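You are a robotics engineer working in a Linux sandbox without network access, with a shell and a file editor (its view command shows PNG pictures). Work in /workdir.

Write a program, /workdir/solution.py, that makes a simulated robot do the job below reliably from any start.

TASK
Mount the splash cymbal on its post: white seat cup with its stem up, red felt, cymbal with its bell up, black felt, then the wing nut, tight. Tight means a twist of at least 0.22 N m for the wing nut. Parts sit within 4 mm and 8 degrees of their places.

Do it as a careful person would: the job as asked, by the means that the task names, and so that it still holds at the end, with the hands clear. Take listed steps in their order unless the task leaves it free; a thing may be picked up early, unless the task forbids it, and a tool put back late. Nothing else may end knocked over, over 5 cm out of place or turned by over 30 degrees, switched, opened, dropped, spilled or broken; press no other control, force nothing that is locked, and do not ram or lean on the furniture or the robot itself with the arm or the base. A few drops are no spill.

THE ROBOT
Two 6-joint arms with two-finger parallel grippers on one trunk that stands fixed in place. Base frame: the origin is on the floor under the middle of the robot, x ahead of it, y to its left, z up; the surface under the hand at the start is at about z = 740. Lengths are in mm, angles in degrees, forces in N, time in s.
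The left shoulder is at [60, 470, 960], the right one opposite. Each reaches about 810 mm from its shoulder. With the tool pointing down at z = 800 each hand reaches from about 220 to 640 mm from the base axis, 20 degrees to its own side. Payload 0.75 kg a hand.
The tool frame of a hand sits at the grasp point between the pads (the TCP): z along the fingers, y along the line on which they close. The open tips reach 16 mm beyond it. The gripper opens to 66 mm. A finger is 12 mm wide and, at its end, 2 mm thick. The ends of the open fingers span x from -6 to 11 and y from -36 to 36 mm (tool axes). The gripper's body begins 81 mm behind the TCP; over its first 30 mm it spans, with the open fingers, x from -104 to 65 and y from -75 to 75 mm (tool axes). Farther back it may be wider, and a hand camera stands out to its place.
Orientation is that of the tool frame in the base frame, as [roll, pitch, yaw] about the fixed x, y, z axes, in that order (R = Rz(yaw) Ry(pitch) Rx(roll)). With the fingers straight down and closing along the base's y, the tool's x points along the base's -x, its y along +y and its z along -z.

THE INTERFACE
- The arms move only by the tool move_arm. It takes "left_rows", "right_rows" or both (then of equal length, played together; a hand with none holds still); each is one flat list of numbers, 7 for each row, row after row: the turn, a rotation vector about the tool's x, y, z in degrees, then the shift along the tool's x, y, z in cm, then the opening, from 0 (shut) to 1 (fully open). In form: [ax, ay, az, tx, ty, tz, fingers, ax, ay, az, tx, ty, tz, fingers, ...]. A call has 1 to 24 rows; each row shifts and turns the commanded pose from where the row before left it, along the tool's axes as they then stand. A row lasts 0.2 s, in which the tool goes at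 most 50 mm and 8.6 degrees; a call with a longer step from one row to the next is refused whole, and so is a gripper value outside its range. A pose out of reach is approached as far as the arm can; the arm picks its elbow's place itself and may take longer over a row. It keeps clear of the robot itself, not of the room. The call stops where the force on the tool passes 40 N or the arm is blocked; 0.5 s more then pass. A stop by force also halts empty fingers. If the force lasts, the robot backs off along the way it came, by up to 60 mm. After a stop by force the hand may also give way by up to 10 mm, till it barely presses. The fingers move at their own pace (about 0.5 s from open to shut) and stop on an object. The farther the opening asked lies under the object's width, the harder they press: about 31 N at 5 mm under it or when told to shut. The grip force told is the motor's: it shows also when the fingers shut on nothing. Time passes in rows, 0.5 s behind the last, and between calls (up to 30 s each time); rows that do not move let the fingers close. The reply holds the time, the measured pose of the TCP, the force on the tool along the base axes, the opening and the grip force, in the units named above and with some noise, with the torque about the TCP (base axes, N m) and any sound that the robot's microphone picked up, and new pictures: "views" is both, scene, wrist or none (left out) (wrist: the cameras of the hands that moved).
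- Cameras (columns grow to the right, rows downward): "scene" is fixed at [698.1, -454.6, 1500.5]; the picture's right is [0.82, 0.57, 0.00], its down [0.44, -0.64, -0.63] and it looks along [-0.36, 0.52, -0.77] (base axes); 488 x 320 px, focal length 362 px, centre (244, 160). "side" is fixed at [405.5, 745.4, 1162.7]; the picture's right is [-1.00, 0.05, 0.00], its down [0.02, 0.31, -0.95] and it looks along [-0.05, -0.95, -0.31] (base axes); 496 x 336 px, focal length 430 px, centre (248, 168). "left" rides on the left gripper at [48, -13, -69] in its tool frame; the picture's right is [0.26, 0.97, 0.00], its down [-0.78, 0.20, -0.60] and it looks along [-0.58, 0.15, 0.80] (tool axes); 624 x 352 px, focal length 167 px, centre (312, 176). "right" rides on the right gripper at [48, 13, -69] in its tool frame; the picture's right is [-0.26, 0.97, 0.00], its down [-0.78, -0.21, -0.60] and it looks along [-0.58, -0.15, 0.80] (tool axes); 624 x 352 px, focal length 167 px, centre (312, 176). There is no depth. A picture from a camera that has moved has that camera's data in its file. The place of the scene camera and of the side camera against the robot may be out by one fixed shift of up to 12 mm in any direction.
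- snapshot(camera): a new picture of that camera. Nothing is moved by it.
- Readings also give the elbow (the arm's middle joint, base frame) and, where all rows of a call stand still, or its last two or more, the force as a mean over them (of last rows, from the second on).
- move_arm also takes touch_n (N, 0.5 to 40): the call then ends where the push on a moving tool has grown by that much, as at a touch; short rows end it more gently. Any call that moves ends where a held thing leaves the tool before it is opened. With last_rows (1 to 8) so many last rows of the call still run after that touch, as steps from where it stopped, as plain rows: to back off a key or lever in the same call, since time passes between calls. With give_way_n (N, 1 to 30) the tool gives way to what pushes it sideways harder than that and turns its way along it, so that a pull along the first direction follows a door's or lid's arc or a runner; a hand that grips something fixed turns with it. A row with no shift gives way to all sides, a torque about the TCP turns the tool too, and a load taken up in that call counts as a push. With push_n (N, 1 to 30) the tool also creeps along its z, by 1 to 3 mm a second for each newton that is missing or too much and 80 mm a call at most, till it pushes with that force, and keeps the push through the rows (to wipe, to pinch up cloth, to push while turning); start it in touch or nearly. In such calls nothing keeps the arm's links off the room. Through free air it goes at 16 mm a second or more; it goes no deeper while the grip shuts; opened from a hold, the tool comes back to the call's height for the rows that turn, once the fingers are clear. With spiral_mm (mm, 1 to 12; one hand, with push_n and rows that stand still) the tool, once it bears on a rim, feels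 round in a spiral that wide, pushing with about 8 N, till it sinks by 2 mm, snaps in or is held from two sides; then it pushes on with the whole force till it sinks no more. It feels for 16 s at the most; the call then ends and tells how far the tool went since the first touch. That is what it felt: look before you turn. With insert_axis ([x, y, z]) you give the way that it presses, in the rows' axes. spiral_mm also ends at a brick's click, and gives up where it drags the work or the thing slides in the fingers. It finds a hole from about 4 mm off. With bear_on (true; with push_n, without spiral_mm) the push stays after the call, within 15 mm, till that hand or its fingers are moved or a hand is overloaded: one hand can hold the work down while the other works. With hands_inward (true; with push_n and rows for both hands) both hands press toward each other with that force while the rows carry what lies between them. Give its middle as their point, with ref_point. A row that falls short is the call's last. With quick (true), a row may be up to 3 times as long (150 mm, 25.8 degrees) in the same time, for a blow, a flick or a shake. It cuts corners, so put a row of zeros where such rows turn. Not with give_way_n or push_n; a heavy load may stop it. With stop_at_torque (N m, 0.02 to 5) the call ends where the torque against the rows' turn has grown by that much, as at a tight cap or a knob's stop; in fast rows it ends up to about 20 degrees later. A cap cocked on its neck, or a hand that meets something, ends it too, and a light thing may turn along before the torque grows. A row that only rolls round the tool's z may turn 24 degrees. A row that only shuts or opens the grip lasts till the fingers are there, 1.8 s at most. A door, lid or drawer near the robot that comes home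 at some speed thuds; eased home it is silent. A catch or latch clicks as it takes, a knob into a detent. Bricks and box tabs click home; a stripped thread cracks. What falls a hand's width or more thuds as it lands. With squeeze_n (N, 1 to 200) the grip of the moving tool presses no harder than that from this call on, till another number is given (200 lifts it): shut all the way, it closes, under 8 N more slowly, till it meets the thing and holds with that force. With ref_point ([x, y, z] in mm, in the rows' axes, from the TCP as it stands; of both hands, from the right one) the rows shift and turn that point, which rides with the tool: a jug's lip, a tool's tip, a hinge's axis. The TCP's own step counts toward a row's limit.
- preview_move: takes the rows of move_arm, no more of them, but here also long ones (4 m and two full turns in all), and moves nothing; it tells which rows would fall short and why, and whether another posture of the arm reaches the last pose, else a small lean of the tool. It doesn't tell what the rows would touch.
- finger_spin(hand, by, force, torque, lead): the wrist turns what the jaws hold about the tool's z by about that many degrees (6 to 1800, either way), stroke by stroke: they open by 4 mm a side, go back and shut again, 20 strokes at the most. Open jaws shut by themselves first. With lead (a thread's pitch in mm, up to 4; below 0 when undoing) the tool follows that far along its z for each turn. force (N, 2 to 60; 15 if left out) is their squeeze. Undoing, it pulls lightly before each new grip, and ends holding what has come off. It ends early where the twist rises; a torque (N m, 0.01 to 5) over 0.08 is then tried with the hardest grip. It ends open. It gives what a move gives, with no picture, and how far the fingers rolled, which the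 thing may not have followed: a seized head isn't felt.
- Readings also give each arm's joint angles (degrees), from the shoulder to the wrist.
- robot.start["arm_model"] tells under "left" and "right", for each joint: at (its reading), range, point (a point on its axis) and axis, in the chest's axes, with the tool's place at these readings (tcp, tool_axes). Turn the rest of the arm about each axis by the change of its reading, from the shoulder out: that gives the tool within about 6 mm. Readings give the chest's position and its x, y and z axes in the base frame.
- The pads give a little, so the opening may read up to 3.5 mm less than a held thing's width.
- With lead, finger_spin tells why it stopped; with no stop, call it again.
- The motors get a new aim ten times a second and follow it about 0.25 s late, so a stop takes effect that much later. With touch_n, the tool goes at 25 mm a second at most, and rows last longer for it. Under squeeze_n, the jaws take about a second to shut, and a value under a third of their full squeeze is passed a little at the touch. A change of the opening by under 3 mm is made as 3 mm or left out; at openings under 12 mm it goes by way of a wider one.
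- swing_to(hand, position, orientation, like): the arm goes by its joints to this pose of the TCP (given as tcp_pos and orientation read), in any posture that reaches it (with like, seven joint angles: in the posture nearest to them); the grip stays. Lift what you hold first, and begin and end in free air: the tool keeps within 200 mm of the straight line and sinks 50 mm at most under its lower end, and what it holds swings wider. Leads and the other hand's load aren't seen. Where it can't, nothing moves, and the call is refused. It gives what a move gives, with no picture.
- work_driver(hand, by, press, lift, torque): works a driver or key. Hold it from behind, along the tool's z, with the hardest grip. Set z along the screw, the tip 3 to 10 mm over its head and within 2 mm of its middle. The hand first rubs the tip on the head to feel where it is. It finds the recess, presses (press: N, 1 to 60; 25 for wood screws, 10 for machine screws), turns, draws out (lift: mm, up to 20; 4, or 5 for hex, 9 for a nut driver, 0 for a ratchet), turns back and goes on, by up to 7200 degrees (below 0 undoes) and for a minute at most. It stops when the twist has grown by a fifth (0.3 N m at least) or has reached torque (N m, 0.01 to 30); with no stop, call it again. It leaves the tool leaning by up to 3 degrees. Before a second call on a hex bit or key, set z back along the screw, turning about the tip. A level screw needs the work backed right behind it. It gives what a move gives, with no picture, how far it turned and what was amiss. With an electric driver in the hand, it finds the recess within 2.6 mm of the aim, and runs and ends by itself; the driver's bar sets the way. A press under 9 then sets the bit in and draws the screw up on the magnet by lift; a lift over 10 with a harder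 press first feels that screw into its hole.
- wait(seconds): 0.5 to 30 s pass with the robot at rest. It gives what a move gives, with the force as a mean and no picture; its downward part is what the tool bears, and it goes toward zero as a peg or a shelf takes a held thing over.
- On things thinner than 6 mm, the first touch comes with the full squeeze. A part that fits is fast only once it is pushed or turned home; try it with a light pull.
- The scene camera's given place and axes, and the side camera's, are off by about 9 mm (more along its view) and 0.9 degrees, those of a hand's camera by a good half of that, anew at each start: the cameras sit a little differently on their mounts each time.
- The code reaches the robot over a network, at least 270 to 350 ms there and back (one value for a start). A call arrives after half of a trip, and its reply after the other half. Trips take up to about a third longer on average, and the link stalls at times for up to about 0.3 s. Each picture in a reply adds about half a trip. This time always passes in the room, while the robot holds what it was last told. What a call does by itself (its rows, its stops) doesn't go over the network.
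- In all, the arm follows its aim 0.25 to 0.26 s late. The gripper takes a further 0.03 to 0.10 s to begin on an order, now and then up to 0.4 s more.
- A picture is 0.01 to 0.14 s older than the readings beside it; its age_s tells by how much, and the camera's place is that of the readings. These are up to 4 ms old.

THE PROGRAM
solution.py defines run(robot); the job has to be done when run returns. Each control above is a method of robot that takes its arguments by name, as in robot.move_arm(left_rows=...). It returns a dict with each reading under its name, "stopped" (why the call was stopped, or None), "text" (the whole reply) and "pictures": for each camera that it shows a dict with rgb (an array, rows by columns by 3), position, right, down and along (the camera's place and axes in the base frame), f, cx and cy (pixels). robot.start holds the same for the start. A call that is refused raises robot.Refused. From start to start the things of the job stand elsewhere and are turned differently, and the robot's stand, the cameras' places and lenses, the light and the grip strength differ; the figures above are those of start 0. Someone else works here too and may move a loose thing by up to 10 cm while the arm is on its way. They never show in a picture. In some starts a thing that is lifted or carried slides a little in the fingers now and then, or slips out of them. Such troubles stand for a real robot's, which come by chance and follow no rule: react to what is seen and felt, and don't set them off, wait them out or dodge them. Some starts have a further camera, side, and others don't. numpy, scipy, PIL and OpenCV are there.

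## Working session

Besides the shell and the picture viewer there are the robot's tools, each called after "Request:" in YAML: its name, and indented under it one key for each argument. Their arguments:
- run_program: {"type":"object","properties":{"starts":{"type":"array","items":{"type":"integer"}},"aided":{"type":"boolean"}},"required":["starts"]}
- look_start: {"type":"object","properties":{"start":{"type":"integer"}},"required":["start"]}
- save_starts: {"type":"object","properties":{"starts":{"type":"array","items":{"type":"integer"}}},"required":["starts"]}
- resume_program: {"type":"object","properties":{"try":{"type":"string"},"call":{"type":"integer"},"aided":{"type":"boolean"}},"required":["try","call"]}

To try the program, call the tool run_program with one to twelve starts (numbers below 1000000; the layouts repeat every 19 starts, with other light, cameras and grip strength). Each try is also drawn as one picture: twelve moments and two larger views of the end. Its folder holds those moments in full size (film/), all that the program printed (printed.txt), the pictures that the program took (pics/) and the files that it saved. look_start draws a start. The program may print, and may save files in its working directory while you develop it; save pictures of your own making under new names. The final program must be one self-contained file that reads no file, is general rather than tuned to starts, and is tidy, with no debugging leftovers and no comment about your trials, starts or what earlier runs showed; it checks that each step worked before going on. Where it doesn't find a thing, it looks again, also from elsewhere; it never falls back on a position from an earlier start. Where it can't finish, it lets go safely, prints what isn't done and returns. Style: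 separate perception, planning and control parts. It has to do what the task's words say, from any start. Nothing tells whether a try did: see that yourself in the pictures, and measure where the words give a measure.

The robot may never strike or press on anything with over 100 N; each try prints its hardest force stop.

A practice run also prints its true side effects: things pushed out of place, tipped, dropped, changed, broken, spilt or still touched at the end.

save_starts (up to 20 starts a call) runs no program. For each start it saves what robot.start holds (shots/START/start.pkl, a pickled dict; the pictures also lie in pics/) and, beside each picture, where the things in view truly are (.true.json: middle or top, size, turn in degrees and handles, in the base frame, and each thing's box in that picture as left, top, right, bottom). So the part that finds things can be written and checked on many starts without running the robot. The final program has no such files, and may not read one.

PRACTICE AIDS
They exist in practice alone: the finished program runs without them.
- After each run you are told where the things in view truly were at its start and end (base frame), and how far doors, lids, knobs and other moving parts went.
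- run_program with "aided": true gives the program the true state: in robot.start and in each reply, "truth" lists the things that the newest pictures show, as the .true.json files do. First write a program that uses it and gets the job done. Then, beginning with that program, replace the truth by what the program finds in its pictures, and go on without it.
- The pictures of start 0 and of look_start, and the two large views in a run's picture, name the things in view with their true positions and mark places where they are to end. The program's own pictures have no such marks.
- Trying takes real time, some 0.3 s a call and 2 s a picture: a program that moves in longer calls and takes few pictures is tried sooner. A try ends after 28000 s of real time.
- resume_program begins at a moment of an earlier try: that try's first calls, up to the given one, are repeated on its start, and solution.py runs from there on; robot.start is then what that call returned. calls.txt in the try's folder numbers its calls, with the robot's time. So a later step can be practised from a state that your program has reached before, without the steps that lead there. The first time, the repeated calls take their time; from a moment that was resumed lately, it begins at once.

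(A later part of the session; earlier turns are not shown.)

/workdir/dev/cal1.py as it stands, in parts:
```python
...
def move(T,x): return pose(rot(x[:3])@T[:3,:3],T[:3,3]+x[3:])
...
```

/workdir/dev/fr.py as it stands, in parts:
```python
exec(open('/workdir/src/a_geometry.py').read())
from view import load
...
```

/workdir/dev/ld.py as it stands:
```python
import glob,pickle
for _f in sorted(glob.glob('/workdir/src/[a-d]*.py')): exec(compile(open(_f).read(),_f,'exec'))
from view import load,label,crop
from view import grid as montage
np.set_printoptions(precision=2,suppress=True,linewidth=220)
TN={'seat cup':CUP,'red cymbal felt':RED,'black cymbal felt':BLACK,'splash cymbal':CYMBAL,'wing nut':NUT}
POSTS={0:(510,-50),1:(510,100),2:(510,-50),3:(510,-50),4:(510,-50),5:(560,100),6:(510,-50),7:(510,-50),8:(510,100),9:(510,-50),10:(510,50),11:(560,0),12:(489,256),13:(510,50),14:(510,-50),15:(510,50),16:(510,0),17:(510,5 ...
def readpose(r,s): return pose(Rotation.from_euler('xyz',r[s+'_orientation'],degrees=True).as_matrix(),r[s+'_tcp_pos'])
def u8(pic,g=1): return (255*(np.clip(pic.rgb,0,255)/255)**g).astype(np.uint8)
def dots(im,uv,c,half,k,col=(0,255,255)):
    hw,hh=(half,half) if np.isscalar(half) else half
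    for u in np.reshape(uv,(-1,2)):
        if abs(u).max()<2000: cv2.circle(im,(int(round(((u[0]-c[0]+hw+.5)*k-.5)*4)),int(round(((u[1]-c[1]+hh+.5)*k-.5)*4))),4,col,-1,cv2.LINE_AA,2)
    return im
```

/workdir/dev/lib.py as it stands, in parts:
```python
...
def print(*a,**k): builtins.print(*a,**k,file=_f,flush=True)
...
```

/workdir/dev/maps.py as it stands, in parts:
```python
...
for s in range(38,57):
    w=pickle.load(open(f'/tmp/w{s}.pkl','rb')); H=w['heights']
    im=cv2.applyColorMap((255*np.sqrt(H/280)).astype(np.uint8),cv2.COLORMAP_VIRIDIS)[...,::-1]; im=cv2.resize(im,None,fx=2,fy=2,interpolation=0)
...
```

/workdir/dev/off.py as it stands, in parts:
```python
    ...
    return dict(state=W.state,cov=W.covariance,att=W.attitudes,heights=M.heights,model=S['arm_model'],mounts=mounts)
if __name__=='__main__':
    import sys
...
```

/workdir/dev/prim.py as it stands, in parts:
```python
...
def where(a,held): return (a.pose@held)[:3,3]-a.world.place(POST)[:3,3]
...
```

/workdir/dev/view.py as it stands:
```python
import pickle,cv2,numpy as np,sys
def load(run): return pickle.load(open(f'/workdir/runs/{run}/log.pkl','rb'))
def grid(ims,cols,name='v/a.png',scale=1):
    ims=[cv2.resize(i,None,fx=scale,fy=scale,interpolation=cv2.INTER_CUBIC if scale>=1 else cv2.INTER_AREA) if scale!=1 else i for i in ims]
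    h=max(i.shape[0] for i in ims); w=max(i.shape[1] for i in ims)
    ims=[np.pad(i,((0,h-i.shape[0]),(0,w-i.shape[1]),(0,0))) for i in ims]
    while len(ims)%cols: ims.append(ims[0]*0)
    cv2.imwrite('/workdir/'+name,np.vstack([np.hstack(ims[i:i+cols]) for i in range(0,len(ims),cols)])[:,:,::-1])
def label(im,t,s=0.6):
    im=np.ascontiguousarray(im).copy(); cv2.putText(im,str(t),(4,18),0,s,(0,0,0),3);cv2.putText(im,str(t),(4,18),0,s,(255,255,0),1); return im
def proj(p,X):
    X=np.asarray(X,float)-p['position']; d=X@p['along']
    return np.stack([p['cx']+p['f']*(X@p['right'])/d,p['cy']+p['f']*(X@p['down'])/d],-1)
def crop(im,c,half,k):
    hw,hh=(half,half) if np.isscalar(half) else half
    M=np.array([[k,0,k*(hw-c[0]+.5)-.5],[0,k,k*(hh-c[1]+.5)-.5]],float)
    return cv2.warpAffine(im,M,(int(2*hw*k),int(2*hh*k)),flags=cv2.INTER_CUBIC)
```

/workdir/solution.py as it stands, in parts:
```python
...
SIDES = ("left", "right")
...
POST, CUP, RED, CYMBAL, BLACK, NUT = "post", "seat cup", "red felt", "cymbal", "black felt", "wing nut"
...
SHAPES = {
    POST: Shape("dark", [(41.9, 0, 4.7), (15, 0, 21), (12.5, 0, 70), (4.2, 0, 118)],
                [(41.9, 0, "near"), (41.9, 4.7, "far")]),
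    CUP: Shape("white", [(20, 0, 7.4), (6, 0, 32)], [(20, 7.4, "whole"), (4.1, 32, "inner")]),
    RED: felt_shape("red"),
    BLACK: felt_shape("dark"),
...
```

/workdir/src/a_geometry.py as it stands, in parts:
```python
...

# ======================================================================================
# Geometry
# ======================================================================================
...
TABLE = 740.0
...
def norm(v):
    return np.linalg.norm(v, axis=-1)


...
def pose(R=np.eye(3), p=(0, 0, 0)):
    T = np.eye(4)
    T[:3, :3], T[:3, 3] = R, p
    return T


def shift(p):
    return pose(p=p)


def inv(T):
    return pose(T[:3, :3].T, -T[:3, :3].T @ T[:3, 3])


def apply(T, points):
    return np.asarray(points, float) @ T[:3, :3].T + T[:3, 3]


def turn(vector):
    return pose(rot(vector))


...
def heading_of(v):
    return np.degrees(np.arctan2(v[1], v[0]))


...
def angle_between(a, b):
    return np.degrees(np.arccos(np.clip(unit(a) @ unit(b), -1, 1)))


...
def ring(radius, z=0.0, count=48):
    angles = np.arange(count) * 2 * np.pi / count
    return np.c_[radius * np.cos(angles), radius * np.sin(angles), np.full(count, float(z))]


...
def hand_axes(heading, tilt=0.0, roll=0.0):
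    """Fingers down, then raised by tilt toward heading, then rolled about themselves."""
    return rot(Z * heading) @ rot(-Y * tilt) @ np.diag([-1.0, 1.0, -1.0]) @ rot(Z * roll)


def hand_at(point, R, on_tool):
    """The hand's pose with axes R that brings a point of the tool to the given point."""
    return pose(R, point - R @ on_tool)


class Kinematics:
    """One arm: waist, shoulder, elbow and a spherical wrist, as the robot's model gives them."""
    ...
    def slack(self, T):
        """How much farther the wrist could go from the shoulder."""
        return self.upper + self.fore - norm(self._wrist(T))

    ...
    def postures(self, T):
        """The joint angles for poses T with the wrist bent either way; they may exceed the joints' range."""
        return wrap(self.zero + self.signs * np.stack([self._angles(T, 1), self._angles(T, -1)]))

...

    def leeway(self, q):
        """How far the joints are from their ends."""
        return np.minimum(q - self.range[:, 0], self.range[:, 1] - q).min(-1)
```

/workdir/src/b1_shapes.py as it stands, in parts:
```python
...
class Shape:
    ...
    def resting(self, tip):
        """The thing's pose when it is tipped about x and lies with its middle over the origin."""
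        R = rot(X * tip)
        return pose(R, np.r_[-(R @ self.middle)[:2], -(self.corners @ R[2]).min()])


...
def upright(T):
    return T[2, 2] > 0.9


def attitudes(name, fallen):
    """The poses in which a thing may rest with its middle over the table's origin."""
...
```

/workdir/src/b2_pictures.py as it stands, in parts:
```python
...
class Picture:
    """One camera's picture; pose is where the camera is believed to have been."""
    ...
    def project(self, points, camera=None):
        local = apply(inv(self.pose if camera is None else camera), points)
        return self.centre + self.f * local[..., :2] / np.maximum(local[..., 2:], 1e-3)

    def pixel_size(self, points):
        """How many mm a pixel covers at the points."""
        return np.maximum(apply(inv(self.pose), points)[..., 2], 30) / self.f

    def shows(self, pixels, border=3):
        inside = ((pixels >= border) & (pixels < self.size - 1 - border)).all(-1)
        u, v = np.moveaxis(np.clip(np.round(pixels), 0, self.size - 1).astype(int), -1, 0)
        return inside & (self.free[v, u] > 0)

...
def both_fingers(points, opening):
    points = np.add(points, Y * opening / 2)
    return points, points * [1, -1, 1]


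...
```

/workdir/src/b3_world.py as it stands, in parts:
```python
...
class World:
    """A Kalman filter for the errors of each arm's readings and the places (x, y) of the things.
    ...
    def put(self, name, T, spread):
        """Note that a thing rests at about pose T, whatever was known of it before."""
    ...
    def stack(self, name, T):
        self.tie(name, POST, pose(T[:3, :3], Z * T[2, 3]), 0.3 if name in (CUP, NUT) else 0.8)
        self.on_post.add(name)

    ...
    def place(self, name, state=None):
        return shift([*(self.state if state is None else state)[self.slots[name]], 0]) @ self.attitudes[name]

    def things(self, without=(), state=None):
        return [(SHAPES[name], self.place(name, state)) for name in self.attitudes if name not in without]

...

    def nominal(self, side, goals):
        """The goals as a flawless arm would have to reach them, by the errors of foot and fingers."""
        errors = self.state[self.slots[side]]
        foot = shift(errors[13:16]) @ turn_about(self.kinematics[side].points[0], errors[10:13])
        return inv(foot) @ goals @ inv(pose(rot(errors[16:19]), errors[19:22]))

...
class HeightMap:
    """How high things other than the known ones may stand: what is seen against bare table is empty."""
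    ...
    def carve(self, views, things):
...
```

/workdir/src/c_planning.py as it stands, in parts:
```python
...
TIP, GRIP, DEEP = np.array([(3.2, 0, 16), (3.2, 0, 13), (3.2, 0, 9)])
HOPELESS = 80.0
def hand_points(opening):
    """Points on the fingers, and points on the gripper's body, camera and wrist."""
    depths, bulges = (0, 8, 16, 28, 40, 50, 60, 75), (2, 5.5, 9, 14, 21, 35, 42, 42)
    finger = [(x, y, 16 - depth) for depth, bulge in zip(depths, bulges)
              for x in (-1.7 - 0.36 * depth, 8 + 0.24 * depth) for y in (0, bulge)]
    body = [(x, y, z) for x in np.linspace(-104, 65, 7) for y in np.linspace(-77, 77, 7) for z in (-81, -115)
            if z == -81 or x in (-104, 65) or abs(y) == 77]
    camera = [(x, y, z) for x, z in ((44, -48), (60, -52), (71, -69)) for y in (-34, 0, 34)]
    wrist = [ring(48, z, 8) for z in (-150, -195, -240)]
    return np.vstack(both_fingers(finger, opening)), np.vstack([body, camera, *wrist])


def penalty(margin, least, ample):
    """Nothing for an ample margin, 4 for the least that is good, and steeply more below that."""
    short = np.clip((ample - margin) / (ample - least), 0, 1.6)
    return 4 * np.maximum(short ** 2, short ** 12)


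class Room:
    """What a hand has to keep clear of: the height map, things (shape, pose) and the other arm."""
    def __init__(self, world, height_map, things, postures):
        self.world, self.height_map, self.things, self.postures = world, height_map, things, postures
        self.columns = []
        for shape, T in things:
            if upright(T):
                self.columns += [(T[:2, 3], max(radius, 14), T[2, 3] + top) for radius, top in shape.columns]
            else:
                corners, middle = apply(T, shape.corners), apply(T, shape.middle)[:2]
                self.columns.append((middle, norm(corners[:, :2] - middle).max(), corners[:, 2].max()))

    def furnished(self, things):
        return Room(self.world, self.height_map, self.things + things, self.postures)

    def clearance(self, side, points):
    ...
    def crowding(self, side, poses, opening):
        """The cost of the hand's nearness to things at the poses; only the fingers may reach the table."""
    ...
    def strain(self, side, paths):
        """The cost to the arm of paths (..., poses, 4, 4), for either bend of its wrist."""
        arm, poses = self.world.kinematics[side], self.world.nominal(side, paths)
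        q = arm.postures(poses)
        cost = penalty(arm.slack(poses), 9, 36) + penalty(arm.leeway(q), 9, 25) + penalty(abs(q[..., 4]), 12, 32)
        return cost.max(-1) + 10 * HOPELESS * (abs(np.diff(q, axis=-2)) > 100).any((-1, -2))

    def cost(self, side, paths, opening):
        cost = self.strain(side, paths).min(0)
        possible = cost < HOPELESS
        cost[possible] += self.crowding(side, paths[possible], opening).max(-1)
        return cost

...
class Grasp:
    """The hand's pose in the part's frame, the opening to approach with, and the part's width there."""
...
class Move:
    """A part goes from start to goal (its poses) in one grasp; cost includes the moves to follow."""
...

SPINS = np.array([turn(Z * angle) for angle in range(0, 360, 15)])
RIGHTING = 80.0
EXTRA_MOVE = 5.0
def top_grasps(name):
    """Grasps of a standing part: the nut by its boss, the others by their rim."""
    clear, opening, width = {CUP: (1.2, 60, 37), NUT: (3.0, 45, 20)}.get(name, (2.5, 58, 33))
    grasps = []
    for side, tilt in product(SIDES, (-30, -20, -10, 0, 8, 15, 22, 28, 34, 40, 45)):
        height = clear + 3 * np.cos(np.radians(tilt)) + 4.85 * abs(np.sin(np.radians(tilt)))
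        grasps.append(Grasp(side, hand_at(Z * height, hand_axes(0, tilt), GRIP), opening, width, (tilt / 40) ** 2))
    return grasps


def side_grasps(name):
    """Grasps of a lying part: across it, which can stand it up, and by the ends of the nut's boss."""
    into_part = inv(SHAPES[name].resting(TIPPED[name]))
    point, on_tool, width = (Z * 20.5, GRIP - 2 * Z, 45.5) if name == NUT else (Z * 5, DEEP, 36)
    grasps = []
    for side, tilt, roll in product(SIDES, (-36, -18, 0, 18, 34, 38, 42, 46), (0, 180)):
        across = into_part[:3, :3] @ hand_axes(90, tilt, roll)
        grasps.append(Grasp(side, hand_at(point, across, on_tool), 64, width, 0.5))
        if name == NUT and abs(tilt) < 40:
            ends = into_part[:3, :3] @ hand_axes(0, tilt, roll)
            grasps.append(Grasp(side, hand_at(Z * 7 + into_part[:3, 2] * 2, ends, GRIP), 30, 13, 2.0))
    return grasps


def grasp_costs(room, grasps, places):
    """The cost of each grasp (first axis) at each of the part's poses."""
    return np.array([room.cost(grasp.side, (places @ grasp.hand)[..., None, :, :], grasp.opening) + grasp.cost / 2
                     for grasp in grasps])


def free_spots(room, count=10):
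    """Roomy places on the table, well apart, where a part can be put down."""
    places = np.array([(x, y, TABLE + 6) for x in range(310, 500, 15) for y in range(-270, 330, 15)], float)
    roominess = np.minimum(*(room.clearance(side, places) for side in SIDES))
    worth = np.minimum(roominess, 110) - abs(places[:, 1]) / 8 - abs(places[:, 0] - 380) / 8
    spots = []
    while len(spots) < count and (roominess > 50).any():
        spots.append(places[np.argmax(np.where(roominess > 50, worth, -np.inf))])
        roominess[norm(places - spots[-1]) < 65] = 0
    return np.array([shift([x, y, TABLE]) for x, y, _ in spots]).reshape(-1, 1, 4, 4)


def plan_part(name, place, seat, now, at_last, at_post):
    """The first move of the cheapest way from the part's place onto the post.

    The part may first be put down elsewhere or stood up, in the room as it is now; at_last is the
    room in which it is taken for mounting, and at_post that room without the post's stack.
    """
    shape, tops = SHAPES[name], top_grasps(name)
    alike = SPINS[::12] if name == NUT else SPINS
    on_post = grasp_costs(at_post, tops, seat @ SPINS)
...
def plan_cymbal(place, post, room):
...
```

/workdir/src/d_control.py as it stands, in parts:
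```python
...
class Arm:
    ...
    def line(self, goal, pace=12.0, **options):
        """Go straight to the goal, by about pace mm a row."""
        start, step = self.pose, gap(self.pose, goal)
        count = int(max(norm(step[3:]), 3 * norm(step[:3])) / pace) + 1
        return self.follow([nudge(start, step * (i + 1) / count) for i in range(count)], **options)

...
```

View /workdir/v/a.png

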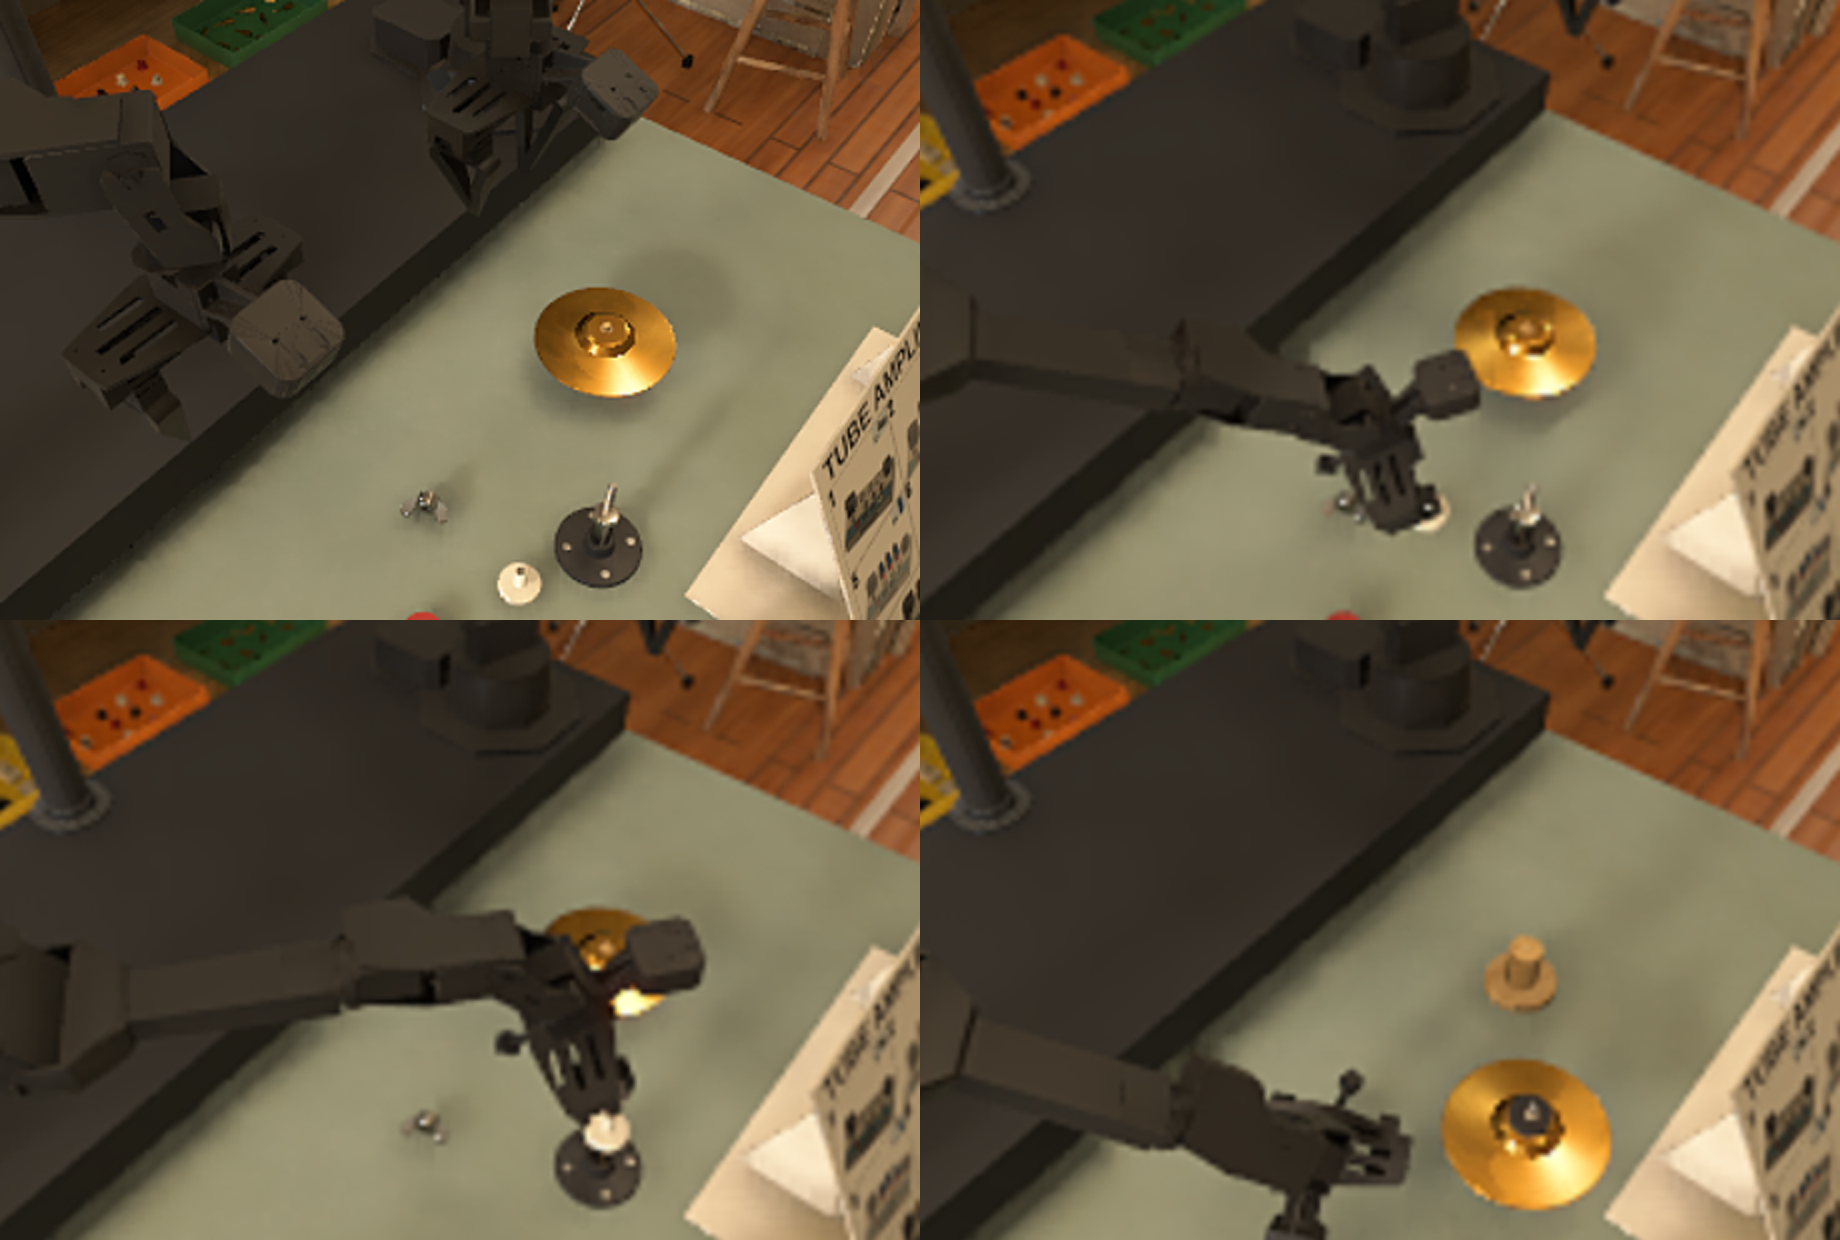

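```bash
cd /workdir/dev; cat > body.py <<'EOF'
from ld import *
BOX=[((-36,36),(-77,77),(-112,-81)),((-106,-36),(-26,26),(-135,-81)),((36,68),(-30,30),(-95,-50)),((-40,40),(-36,36),(-230,-112))]
ims=[]
for s in (38,40,43,44,47):
    S=load(f'023_start{s}')['start']
    for c in ('scene','side'):
        if c not in S['pictures']: continue
        p=Picture(S['pictures'][c])
        for k in SIDES:
            T=readpose(S,k); ctr=p.project(apply(T,[-10,0,-90])); h=int(130/p.pixel_size(T[:3,3]))
            if not p.shows(ctr,20) or h<55: continue
            K=300/h; im=crop(u8(p,.5),ctr,h,K); c0=np.round(ctr).astype(int)
            for b in BOX:
                cs=np.array(list(product(*b)),float); uv=(p.project(apply(T,cs))-c0+h+.5)*K
                for i in range(8):
                    for j in range(i):
                        if (cs[i]!=cs[j]).sum()==1: cv2.line(im,tuple(uv[i].astype(int).tolist()),tuple(uv[j].astype(int).tolist()),(0,255,255),1,cv2.LINE_AA)
            ims.append(label(im,f'{s} {c} {k}'))
print(len(ims)); montage([cv2.resize(i,(600,600)) for i in ims[:6]],3)
EOF
python body.py; grep -n "def crop" -A6 view.py
```

```text
15
14:def crop(im,c,half,k):
15-    hw,hh=(half,half) if np.isscalar(half) else half
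16-    M=np.array([[k,0,k*(hw-c[0]+.5)-.5],[0,k,k*(hh-c[1]+.5)-.5]],float)
17-    return cv2.warpAffine(im,M,(int(2*hw*k),int(2*hh*k)),flags=cv2.INTER_CUBIC)
```

View /workdir/v/a.png

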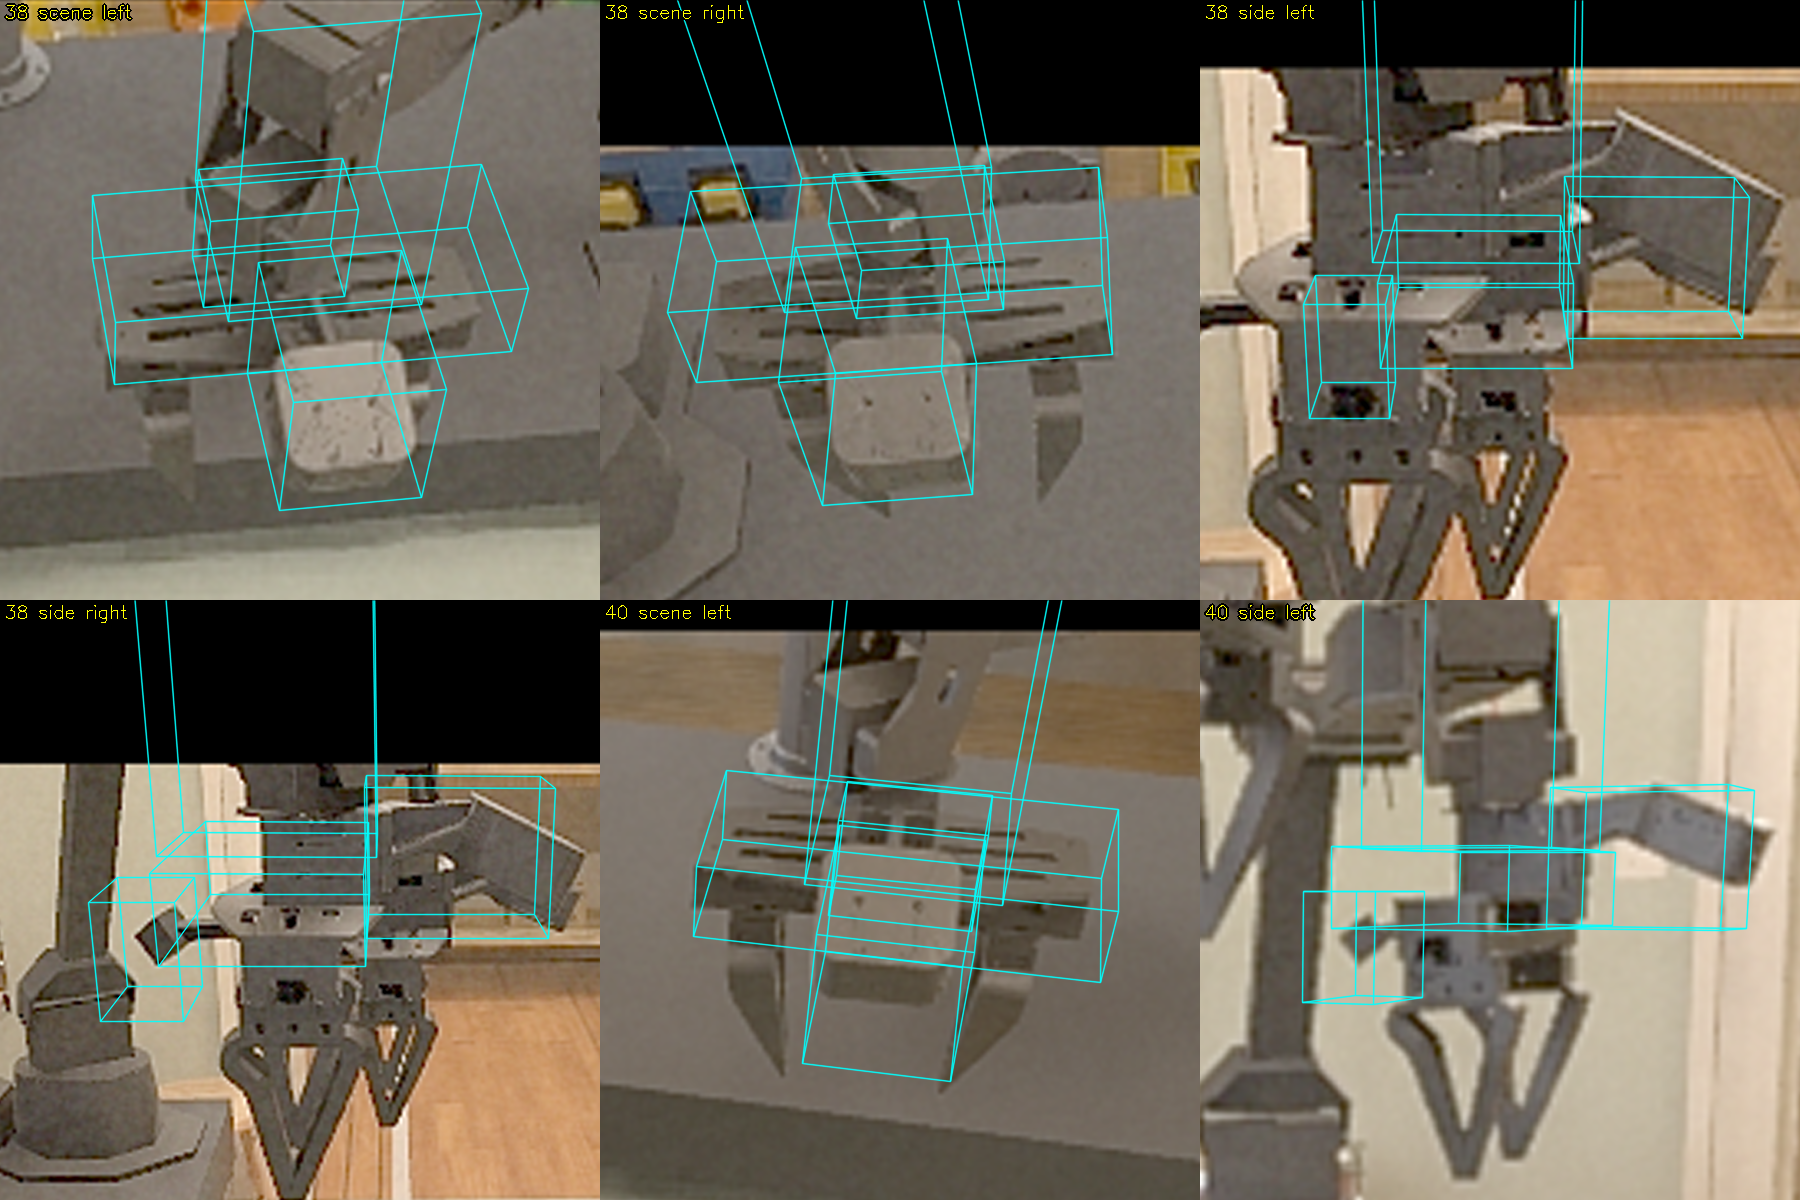

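```bash
cd /workdir; python - <<'EOF'
import re
p='src/c_planning.py'; s=open(p).read()
a=s.index('    body = [(x, y, z)'); b=s.index('def penalty')
s=s[:a]+'''    rail = product((-28, 0, 28), np.linspace(-77, 77, 7), (-72, -100))
    housing = product((-50, -78, -106), (-24, 0, 24), (-94, -136))
    camera = product((44, 68), (-24, 0, 24), (-62, -88))
    wrist = [ring(44, z, 8) for z in (-130, -165, -200, -240)]
    return np.vstack(both_fingers(finger, opening)), np.vstack([*rail, *housing, *camera, *wrist])


'''+s[b:]
open(p,'w').write(s)
EOF
cd dev; export OMP_NUM_THREADS=1; python pl2.py; python pl.py '[50]'
```

```text
2 wing nut [624. -94.] r 107.5 t46 w46 ->[ 310. -208.] up t34 slack 93 lee [15. 15.] q5 [ 6. -6.] fing -51(map 15) body -31(map 27) tab 15 hd 29
   before: r 107.5 t46 w46 ->[ 309. -178.] up t34 slack 93 lee [15. 15.] q5 [ 6. -6.] fing 1(map 15) body -1(map 27) tab 15 hd 29
3 black felt [ 583. -124.] r 82.6 t34 w33 mount slack 29 lee [4. 4.] q5 [ 59. -59.] fing -3(map -3) body -3(map -3) tab 34 hd 90
   before: r 5.2 t28 w33 mount slack 71 lee [15. -3.] q5 [ 31. -31.] fing 10(map 10) body 12(map 22) tab 43 hd 30
4 wing nut [411. -51.] r 91.9 t34 w46 ->[ 384. -212.] up t46 slack 27 lee [4. 4.] q5 [ 83. -83.] fing -47(map 88) body -24(map 64) tab 36 hd 144
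   before: r 12.8 t18 w13 ->[304. -34.] lie t18 slack 121 lee [27. -3.] q5 [ 34. -34.] fing 19(map 153) body 37(map 131) tab 64 hd 54
5 wing nut [565. 171.] l 108.5 t0 w13 ->[367. 123.] lie t0 slack 16 lee [ 4. -5.] q5 [ 77. -76.] fing -37(map 21) body 3(map 3) tab 87 hd 20
   before: l 17.1 t18 w13 ->[325. 138.] lie t18 slack 77 lee [19.  5.] q5 [ 43. -43.] fing 11(map 33) body 10(map 21) tab 64 hd -53
7 red felt [ 595. -131.] r 4.6 t34 w33 mount slack 85 lee [18.  0.] q5 [ 21. -21.] fing 16(map 16) body 14(map 22) tab 34 hd 30
   before: r 3.7 t28 w33 mount slack 66 lee [16. -2.] q5 [ 32. -32.] fing 14(map 14) body 15(map 15) tab 43 hd 30
8 seat cup [610.  31.] l 125.7 t40 w37 mount slack 28 lee [4. 4.] q5 [ 28. -28.] fing -3(map -3) body -8(map -3) tab 22 hd -45
   before: l 125.7 t40 w37 mount slack 28 lee [4. 4.] q5 [ 28. -28.] fing -3(map -3) body -8(map -3) tab 22 hd -45
8 black felt [545. 186.] l 93.3 t34 w33 mount slack 25 lee [4. 4.] q5 [ 80. -80.] fing -32(map 9) body -48(map 5) tab 34 hd 60
   before: l 6.9 t20 w33 mount slack 113 lee [19.  4.] q5 [ 33. -33.] fing 9(map 9) body 7(map 9) tab 70 hd -45
9 wing nut [ 477. -155.] r 25.3 t18 w13 ->[ 310. -198.] lie t18 slack 143 lee [30. -2.] q5 [ 31. -31.] fing 3(map 123) body 22(map 99) tab 64 hd 33
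   before: r 11.7 t18 w46 ->[ 385. -168.] lie t18 slack 83 lee [20. 16.] q5 [ 60. -60.] fing 20(map 94) body 32(map 77) tab 60 hd 123
14 red felt [536.  76.] l 27.0 t20 w33 ->[310.  45.] up t20 slack 56 lee [14.  8.] q5 [ 46. -46.] fing 3(map 51) body 7(map 27) tab 70 hd -15
   before: l 27.0 t20 w33 ->[310.  45.] up t20 slack 56 lee [14.  8.] q5 [ 46. -46.] fing 3(map 51) body 7(map 27) tab 70 hd -15
12 [469. 258.] sea l 0.3 t20 w37 mount | red l 1.3 t28 w33 mount | cym l 34.8 r90 70>50 | bla l 0.3 t20 w33 mount | win r 1303.7 t20 w20 ->[385.   0.] up t20 | win l 0.3 t20 w20 mount | orb l -2.5 t8 -17±48 1s
```

```bash
cd /workdir; python - <<'EOF'
p='src/c_planning.py'; s=open(p).read()
s=s.replace("rail = product((-28, 0, 28), np.linspace(-77, 77, 7), (-72, -100))","rail = product((-27, -9, 9, 27), np.linspace(-76, 76, 9), (-74, -100))")
s=s.replace("ring(44, z, 8) for z in (-130, -165, -200, -240)","ring(40, z, 12) for z in (-125, -150, -175, -200, -235)")
s=s.replace("max(radius, 14)","max(radius, 8)")
s=s.replace("""        arm, poses = self.world.kinematics[side], self.world.nominal(side, paths)
        q = arm.postures(poses)
        cost = penalty(arm.slack(poses), 9, 36) + penalty(arm.leeway(q), 9, 25) + penalty(abs(q[..., 4]), 12, 32)
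""","""        arm, poses = self.world.kinematics[side], self.world.nominal(side, paths)
        q = arm.postures(poses) - self.world.joint_offsets(side)
        cost = (penalty(arm.slack(poses), 9, 36) + penalty(arm.leeway(q), 4, 14)
                + penalty(arm.leeway(q, slice(3, 6)), 9, 25) + penalty(abs(q[..., 4]), 10, 30))
""")
s=s.replace("""        cost[possible] += self.crowding(side, paths[possible], opening).max(-1)
        return cost""","""        cost[possible] += self.crowding(side, paths[possible], opening).max(-1)
        return np.where(possible, cost, 100 * HOPELESS)""")
s=s.replace("SPINS = np.array([turn(Z * angle) for angle in range(0, 360, 15)])","SPINS = np.array([turn(Z * angle) for angle in range(0, 360, 10)])")
s=s.replace("(-30, -20, -10, 0, 8, 15, 22, 28, 34, 40, 45)","(-34, -26, -16, 0, 8, 15, 22, 28, 34, 39, 44, 48)")
a=s.index('def side_grasps'); b=s.index('def grasp_costs')
s=s[:a]+'''def side_grasps(name):
    """Grasps of a lying part: square across it, which can stand it up, and others that only carry it."""
    into_part = inv(SHAPES[name].resting(TIPPED[name]))[:3, :3]
    across = (Z * 20.5, GRIP - 2 * Z, 64, 45.5) if name == NUT else (Z * 5, DEEP, 60, 36)
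    by_ends = (Z * 7 + into_part[:, 2] * 2, GRIP, 32, 13)
    square, others = [], []
    for side, tilt, roll in product(SIDES, (-36, -18, 0, 18, 26, 34, 38, 42, 46), (0, 180)):
        def grasp(heading, point, on_tool, opening, width, cost):
            return Grasp(side, hand_at(point, into_part @ hand_axes(heading, tilt, roll), on_tool), opening, width, cost)

        square.append(grasp(90, *across, 0.5))
        others += [grasp(90 + skew, *across, 6.0) for skew in (-10, 10)]
        others += [grasp(skew, *by_ends, 4.0 + abs(skew) / 4) for skew in (-15, 0, 15) if name != CUP and abs(tilt) < 40]
    return square, others


'''+s[b:]
a=s.index('def plan_part'); b=s.index('# ======================================================================================\n# Planning: the cymbal')
s=s[:a]+'''def best_move(grasps, taking, starts, putting, goals, mounts=False):
    """The cheapest move, given each grasp's costs at each of the starts and at each of the goals."""
    costs = taking.min(1)[:, None] + putting.reshape(len(grasps), -1) + EXTRA_MOVE * (not mounts)
    g, goal = np.unravel_index(np.argmin(costs), costs.shape)
    return Move(costs.min(), grasps[g], starts[np.argmin(taking[g])], goals.reshape(-1, 4, 4)[goal], mounts)


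def plan_part(name, place, seat, now, at_last, at_post):
    """The first move of the cheapest way from the part's place onto the post.

    The part may first be put down elsewhere or stood up, in the room as it is now; at_last is the
    room in which it is taken for mounting, and at_post that room without the post's stack.
    """
    shape, tops, moves = SHAPES[name], top_grasps(name), []
    stride = len(SPINS) // 2 if name == NUT else 1
    on_post = grasp_costs(at_post, tops, seat @ SPINS)
    if upright(place):
        starts = place @ SPINS[::stride]
        moves.append(best_move(tops, grasp_costs(at_last, tops, starts), starts, on_post, seat @ SPINS, True))
        if moves[0].cost < EXTRA_MOVE + 2:
            return moves[0]
    standing = free_spots(at_last) @ SPINS
    onward = (grasp_costs(at_last, tops, standing) + on_post.min(1)[:, None, None]).min(0)
    onward = np.min([np.roll(onward, k, 1) for k in range(0, len(SPINS), stride)], axis=0)
    if upright(place):
        putting = grasp_costs(now, tops, standing) + onward
        moves.append(best_move(tops, grasp_costs(now, tops, starts), starts, putting, standing))
    else:
        (square, others), starts = side_grasps(name), place[None]
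        leaning, lying = (standing @ shape.resting(TIPPED[name] - angle) for angle in (RIGHTING, 0))
        righting = grasp_costs(now, square, leaning) + onward
        moves.append(best_move(square, grasp_costs(now, square, starts), starts, righting, leaning))
        if moves[0].cost > 2 * EXTRA_MOVE + 2:
            grasps = sorted(square + others, key=lambda grasp: grasp_costs(now, [grasp], starts).min())[:16]
            onward = (grasp_costs(now, square, lying) + righting.min((1, 2), keepdims=True)).min(0) + EXTRA_MOVE
            putting = grasp_costs(now, grasps, lying) + onward
            moves.append(best_move(grasps, grasp_costs(now, grasps, starts), starts, putting, lying))
    return min(moves, key=lambda move: move.cost)


'''+s[b:]
a=s.index('def free_spots'); b=s.index('def best_move')
s=s[:a]+'''def free_spots(room, count=8):
    """The roomiest places on the table, well apart, for a part to be put down."""
    places = np.array([(x, y, TABLE + 6) for x in range(310, 500, 15) for y in range(-270, 330, 15)], float)
    roominess = np.minimum(*(room.clearance(side, places) for side in SIDES))
    worth = np.minimum(roominess, 110) - abs(places[:, 1]) / 8 - abs(places[:, 0] - 380) / 8 - 200 * (roominess < 50)
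    spots = []
    while len(spots) < count and (not spots or worth.max() > -100):
        spots.append(places[np.argmax(worth)])
        worth[norm(places - spots[-1]) < 65] = -np.inf
    return np.array([[shift([x, y, TABLE])] for x, y, _ in spots])


'''+s[b:]
s=s.replace("""            if upright(T):
                self.columns += [(T[:2, 3], max(radius, 8), T[2, 3] + top) for radius, top in shape.columns]
""","""            if upright(T):
                self.columns += [(T[:2, 3], max(radius, 8), T[2, 3] + top) for radius, top in shape.columns]
""")
open(p,'w').write(s)
p='src/a_geometry.py'; s=open(p).read()
s=s.replace('''    def leeway(self, q):
        """How far the joints are from their ends."""
        return np.minimum(q - self.range[:, 0], self.range[:, 1] - q).min(-1)''','''    def leeway(self, q, joints=slice(None)):
        """How far the joints are from their ends."""
        return np.minimum(q - self.range[:, 0], self.range[:, 1] - q)[..., joints].min(-1)''')
open(p,'w').write(s)
p='src/b3_world.py'; s=open(p).read()
s=s.replace('''    def nominal(self, side, goals):''','''    def joint_offsets(self, side):
        return self.state[self.slots[side][:6]]

    def nominal(self, side, goals):''')
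open(p,'w').write(s)
EOF
cd dev; cat > pl.py <<'EOF'
from ld import *
import time,sys
def world(s):
    w=pickle.load(open(f'/tmp/w{s}.pkl','rb'))
    K={k:Kinematics(w['model'][k],np.array([0,0,960.])) for k in SIDES}; W=World(K); W.state,W.covariance,W.attitudes=w['state'],w['cov'],w['att']
    M=HeightMap(); M.heights=w['heights']; M.carve([],W.things())
    park={k:min(K[k].postures(pose(hand_axes(0),[330,380*sg,1080])),key=lambda q:abs(q[3])) for k,sg in zip(SIDES,(1,-1))}
    return W,M,park,w['mounts']
def desc(m):
    T=m.start@m.grasp.hand; G=m.goal@m.grasp.hand
    return f"{m.grasp.side[0]} {m.cost:.0f} t{angle_between(T[:3,2],-Z):.0f}"+('' if m.mounts else f" w{m.grasp.width:.0f}>{m.goal[:2,3].round().astype(int)}{'up' if upright(m.goal) else 'lie'}")
if __name__=='__main__':
  for s in eval(sys.argv[1]):
    W,M,park,mounts=world(s); t0=time.time(); out=[]
    if RED not in W.attitudes: W.put(RED,shift([430,-250,TABLE]),1)
    if s==50: W.put(NUT,shift([554,239,0])@attitudes(NUT,0)[3],1)
    P=W.place(POST); seat={n:shift([*P[:2,3],TABLE+SEATS[n]]) for n in PARTS}
    for n in (NUT,BLACK,RED,CUP):
        before=PARTS[:PARTS.index(n)]
        for k in range(3):
            now=Room(W,M,W.things([n]),park); atp=Room(W,M,W.things([n,POST,*before]),park); last=atp.furnished([(SHAPES[POST],P)]+[(SHAPES[b],seat[b]) for b in before])
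            m=plan_part(n,W.place(n),seat[n],now,last,atp); out.append(f'{n[:3]} '+desc(m))
            if m.mounts: break
            W.put(n,m.goal if not upright(m.goal) else shift([*m.goal[:2,3],TABLE])@turn(Z*heading_of(m.goal[:3,0])),1)
    for n in (CUP,RED): W.stack(n,seat[n])
    g=plan_cymbal(W.place(CYMBAL),P[:3,3],Room(W,M,W.things([CYMBAL,REST,POST,*W.on_post]),park)); out.append(f'cym {g.side[0]} {g.cost:.0f} r{g.roll} {g.taking}>{g.placing}')
    print(s%19,' | '.join(out),f'{time.time()-t0:.0f}s',flush=True)
EOF
export OMP_NUM_THREADS=1; python pl.py 'range(38,47)' > /tmp/a.txt & python pl.py 'range(47,57)' >/tmp/b.txt; wait; cat /tmp/a.txt /tmp/b.txt; python -c "
from pl import *
W=world(38)[0]; print(W.kinematics['left'].range.T, W.place(CYMBAL)[:3,3]); W=world(50)[0]; print({n:W.place(n)[:2,3] for n in W.attitudes})"
```

```text
0 win r 21 t36 w13>[ 340 -162]lie | win r 6 t34 w46>[ 338 -151]up | win r 0 t15 | bla r 0 t15 | red r 0 t15 | sea r 0 t15 | cym l 3 r-90 -40>-40 3s
1 win r 7 t26 w46>[353  -1]up | win l 0 t8 | bla r 3 t44 | red l 0 t8 | sea l 0 t8 | cym l 3 r90 -40>-60 1s
2 win r 23 t34 w46>[ 354 -152]up | win r 0 t16 | bla r 0 t15 | red r 0 t16 | sea r 0 t15 | cym l 3 r-90 -70>-70 2s
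3 win r 11 t36 w46>[331 -86]lie | win r 6 t34 w46>[ 354 -152]up | win r 0 t16 | bla r 7 t28 w33>[325   0]up | bla r 0 t16 | red r 0 t16 | sea r 0 t15 | cym l 3 r-90 -70>-70 4s
4 win r 15 t18 w13>[323 -63]lie | win r 6 t34 w46>[325 -77]up | win r 0 t15 | bla r 0 t15 | red r 1 t28 | sea l 1 t34 | cym l 3 r-90 -60>-60 3s
5 win l 18 t18 w13>[385  12]lie | win r 6 t34 w46>[385  -2]up | win l 0 t16 | bla l 0 t22 | red l 7 t44 | sea l 0 t16 | cym l 3 r90 -60>-60 3s
6 win r 6 t46 w46>[ 355 -167]up | win r 0 t16 | bla r 0 t15 | red r 0 t15 | sea r 0 t16 | cym l 3 r-90 -60>-60 1s
7 win r 7 t34 w46>[310 -62]up | win r 0 t22 | bla r 0 t22 | red r 3 t28 | sea r 0 t16 | cym l 3 r-90 -50>-50 1s
8 win l 11 t36 w46>[385 -48]lie | win r 6 t34 w46>[355  -2]up | win l 0 t15 | bla l 9 t16 w33>[325 135]up | bla l 0 t15 | red r 4 t44 | sea l 320 t44 | cym l 3 r90 -60>-60 4s
9 win r 11 t36 w46>[ 347 -140]lie | win r 6 t34 w46>[ 354 -152]up | win r 0 t16 | bla r 2 t34 | red r 0 t15 | sea r 0 t15 | cym l 3 r-90 -60>-60 3s
10 win r 6 t34 w46>[325  -2]up | win l 0 t22 | bla r 1 t34 | red r 1 t34 | sea r 1 t34 | cym l 3 r-90 -60>-60 1s
11 win l 17 t36 w13>[381 -12]lie | win l 6 t34 w46>[385   2]up | win r 1 t39 | bla r 1 t39 | red r 1 t34 | sea r 1 t39 | cym l 3 r-90 -40>-40 3s
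12 win l 36 t18 w46>[375  67]lie | win l 6 t34 w46>[385  77]up | win l 0 t0 | bla l 0 t8 | red l 0 t16 | sea l 0 t8 | cym l 45 r-90 70>50 3s
13 win l 9 t38 w46>[ 310 -118]up | win r 1 t34 | bla r 1 t34 | red r 1 t34 | sea l 0 t15 | cym l 3 r-90 -60>-60 1s
14 win r 6 t46 w46>[ 387 -210]up | win r 0 t15 | bla r 0 t15 | red l 10 t16 w33>[310  45]up | red r 0 t15 | sea r 0 t22 | cym l 3 r-90 -60>-60 2s
15 win r 6 t34 w46>[325  -2]up | win l 0 t22 | bla r 1 t39 | red l 0 t16 | sea l 0 t16 | cym l 3 r90 -50>-50 1s
16 win r 11 t36 w46>[ 364 -124]lie | win r 6 t34 w46>[ 383 -211]up | win r 0 t26 | bla r 0 t26 | red r 0 t26 | sea l 0 t26 | cym l 3 r-90 -50>-50 3s
17 win r 6 t34 w46>[325  -2]up | win l 0 t15 | bla r 1 t39 | red l 0 t22 | sea r 1 t39 | cym l 3 r90 -60>-60 2s
18 win l 6 t34 w46>[326   2]up | win l 0 t16 | bla r 1 t39 | red r 1 t39 | sea l 2 t16 | cym l 3 r90 -60>-60 1s
[[-175. -104.    2. -175. -105. -175.]
 [ 175.   70.  178.  175.  126.  175.]] [465.25 159.93 784.  ]
{'post': array([469.31, 257.86]), 'cymbal': array([353.59, 321.83]), 'red felt': array([578.85, 141.2 ]), 'black felt': array([386.74,   4.2 ]), 'seat cup': array([481.26,  93.45]), 'cymbal rest': array([353.59, 321.83]), 'wing nut': array([ 274.51, -502.39])}
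```

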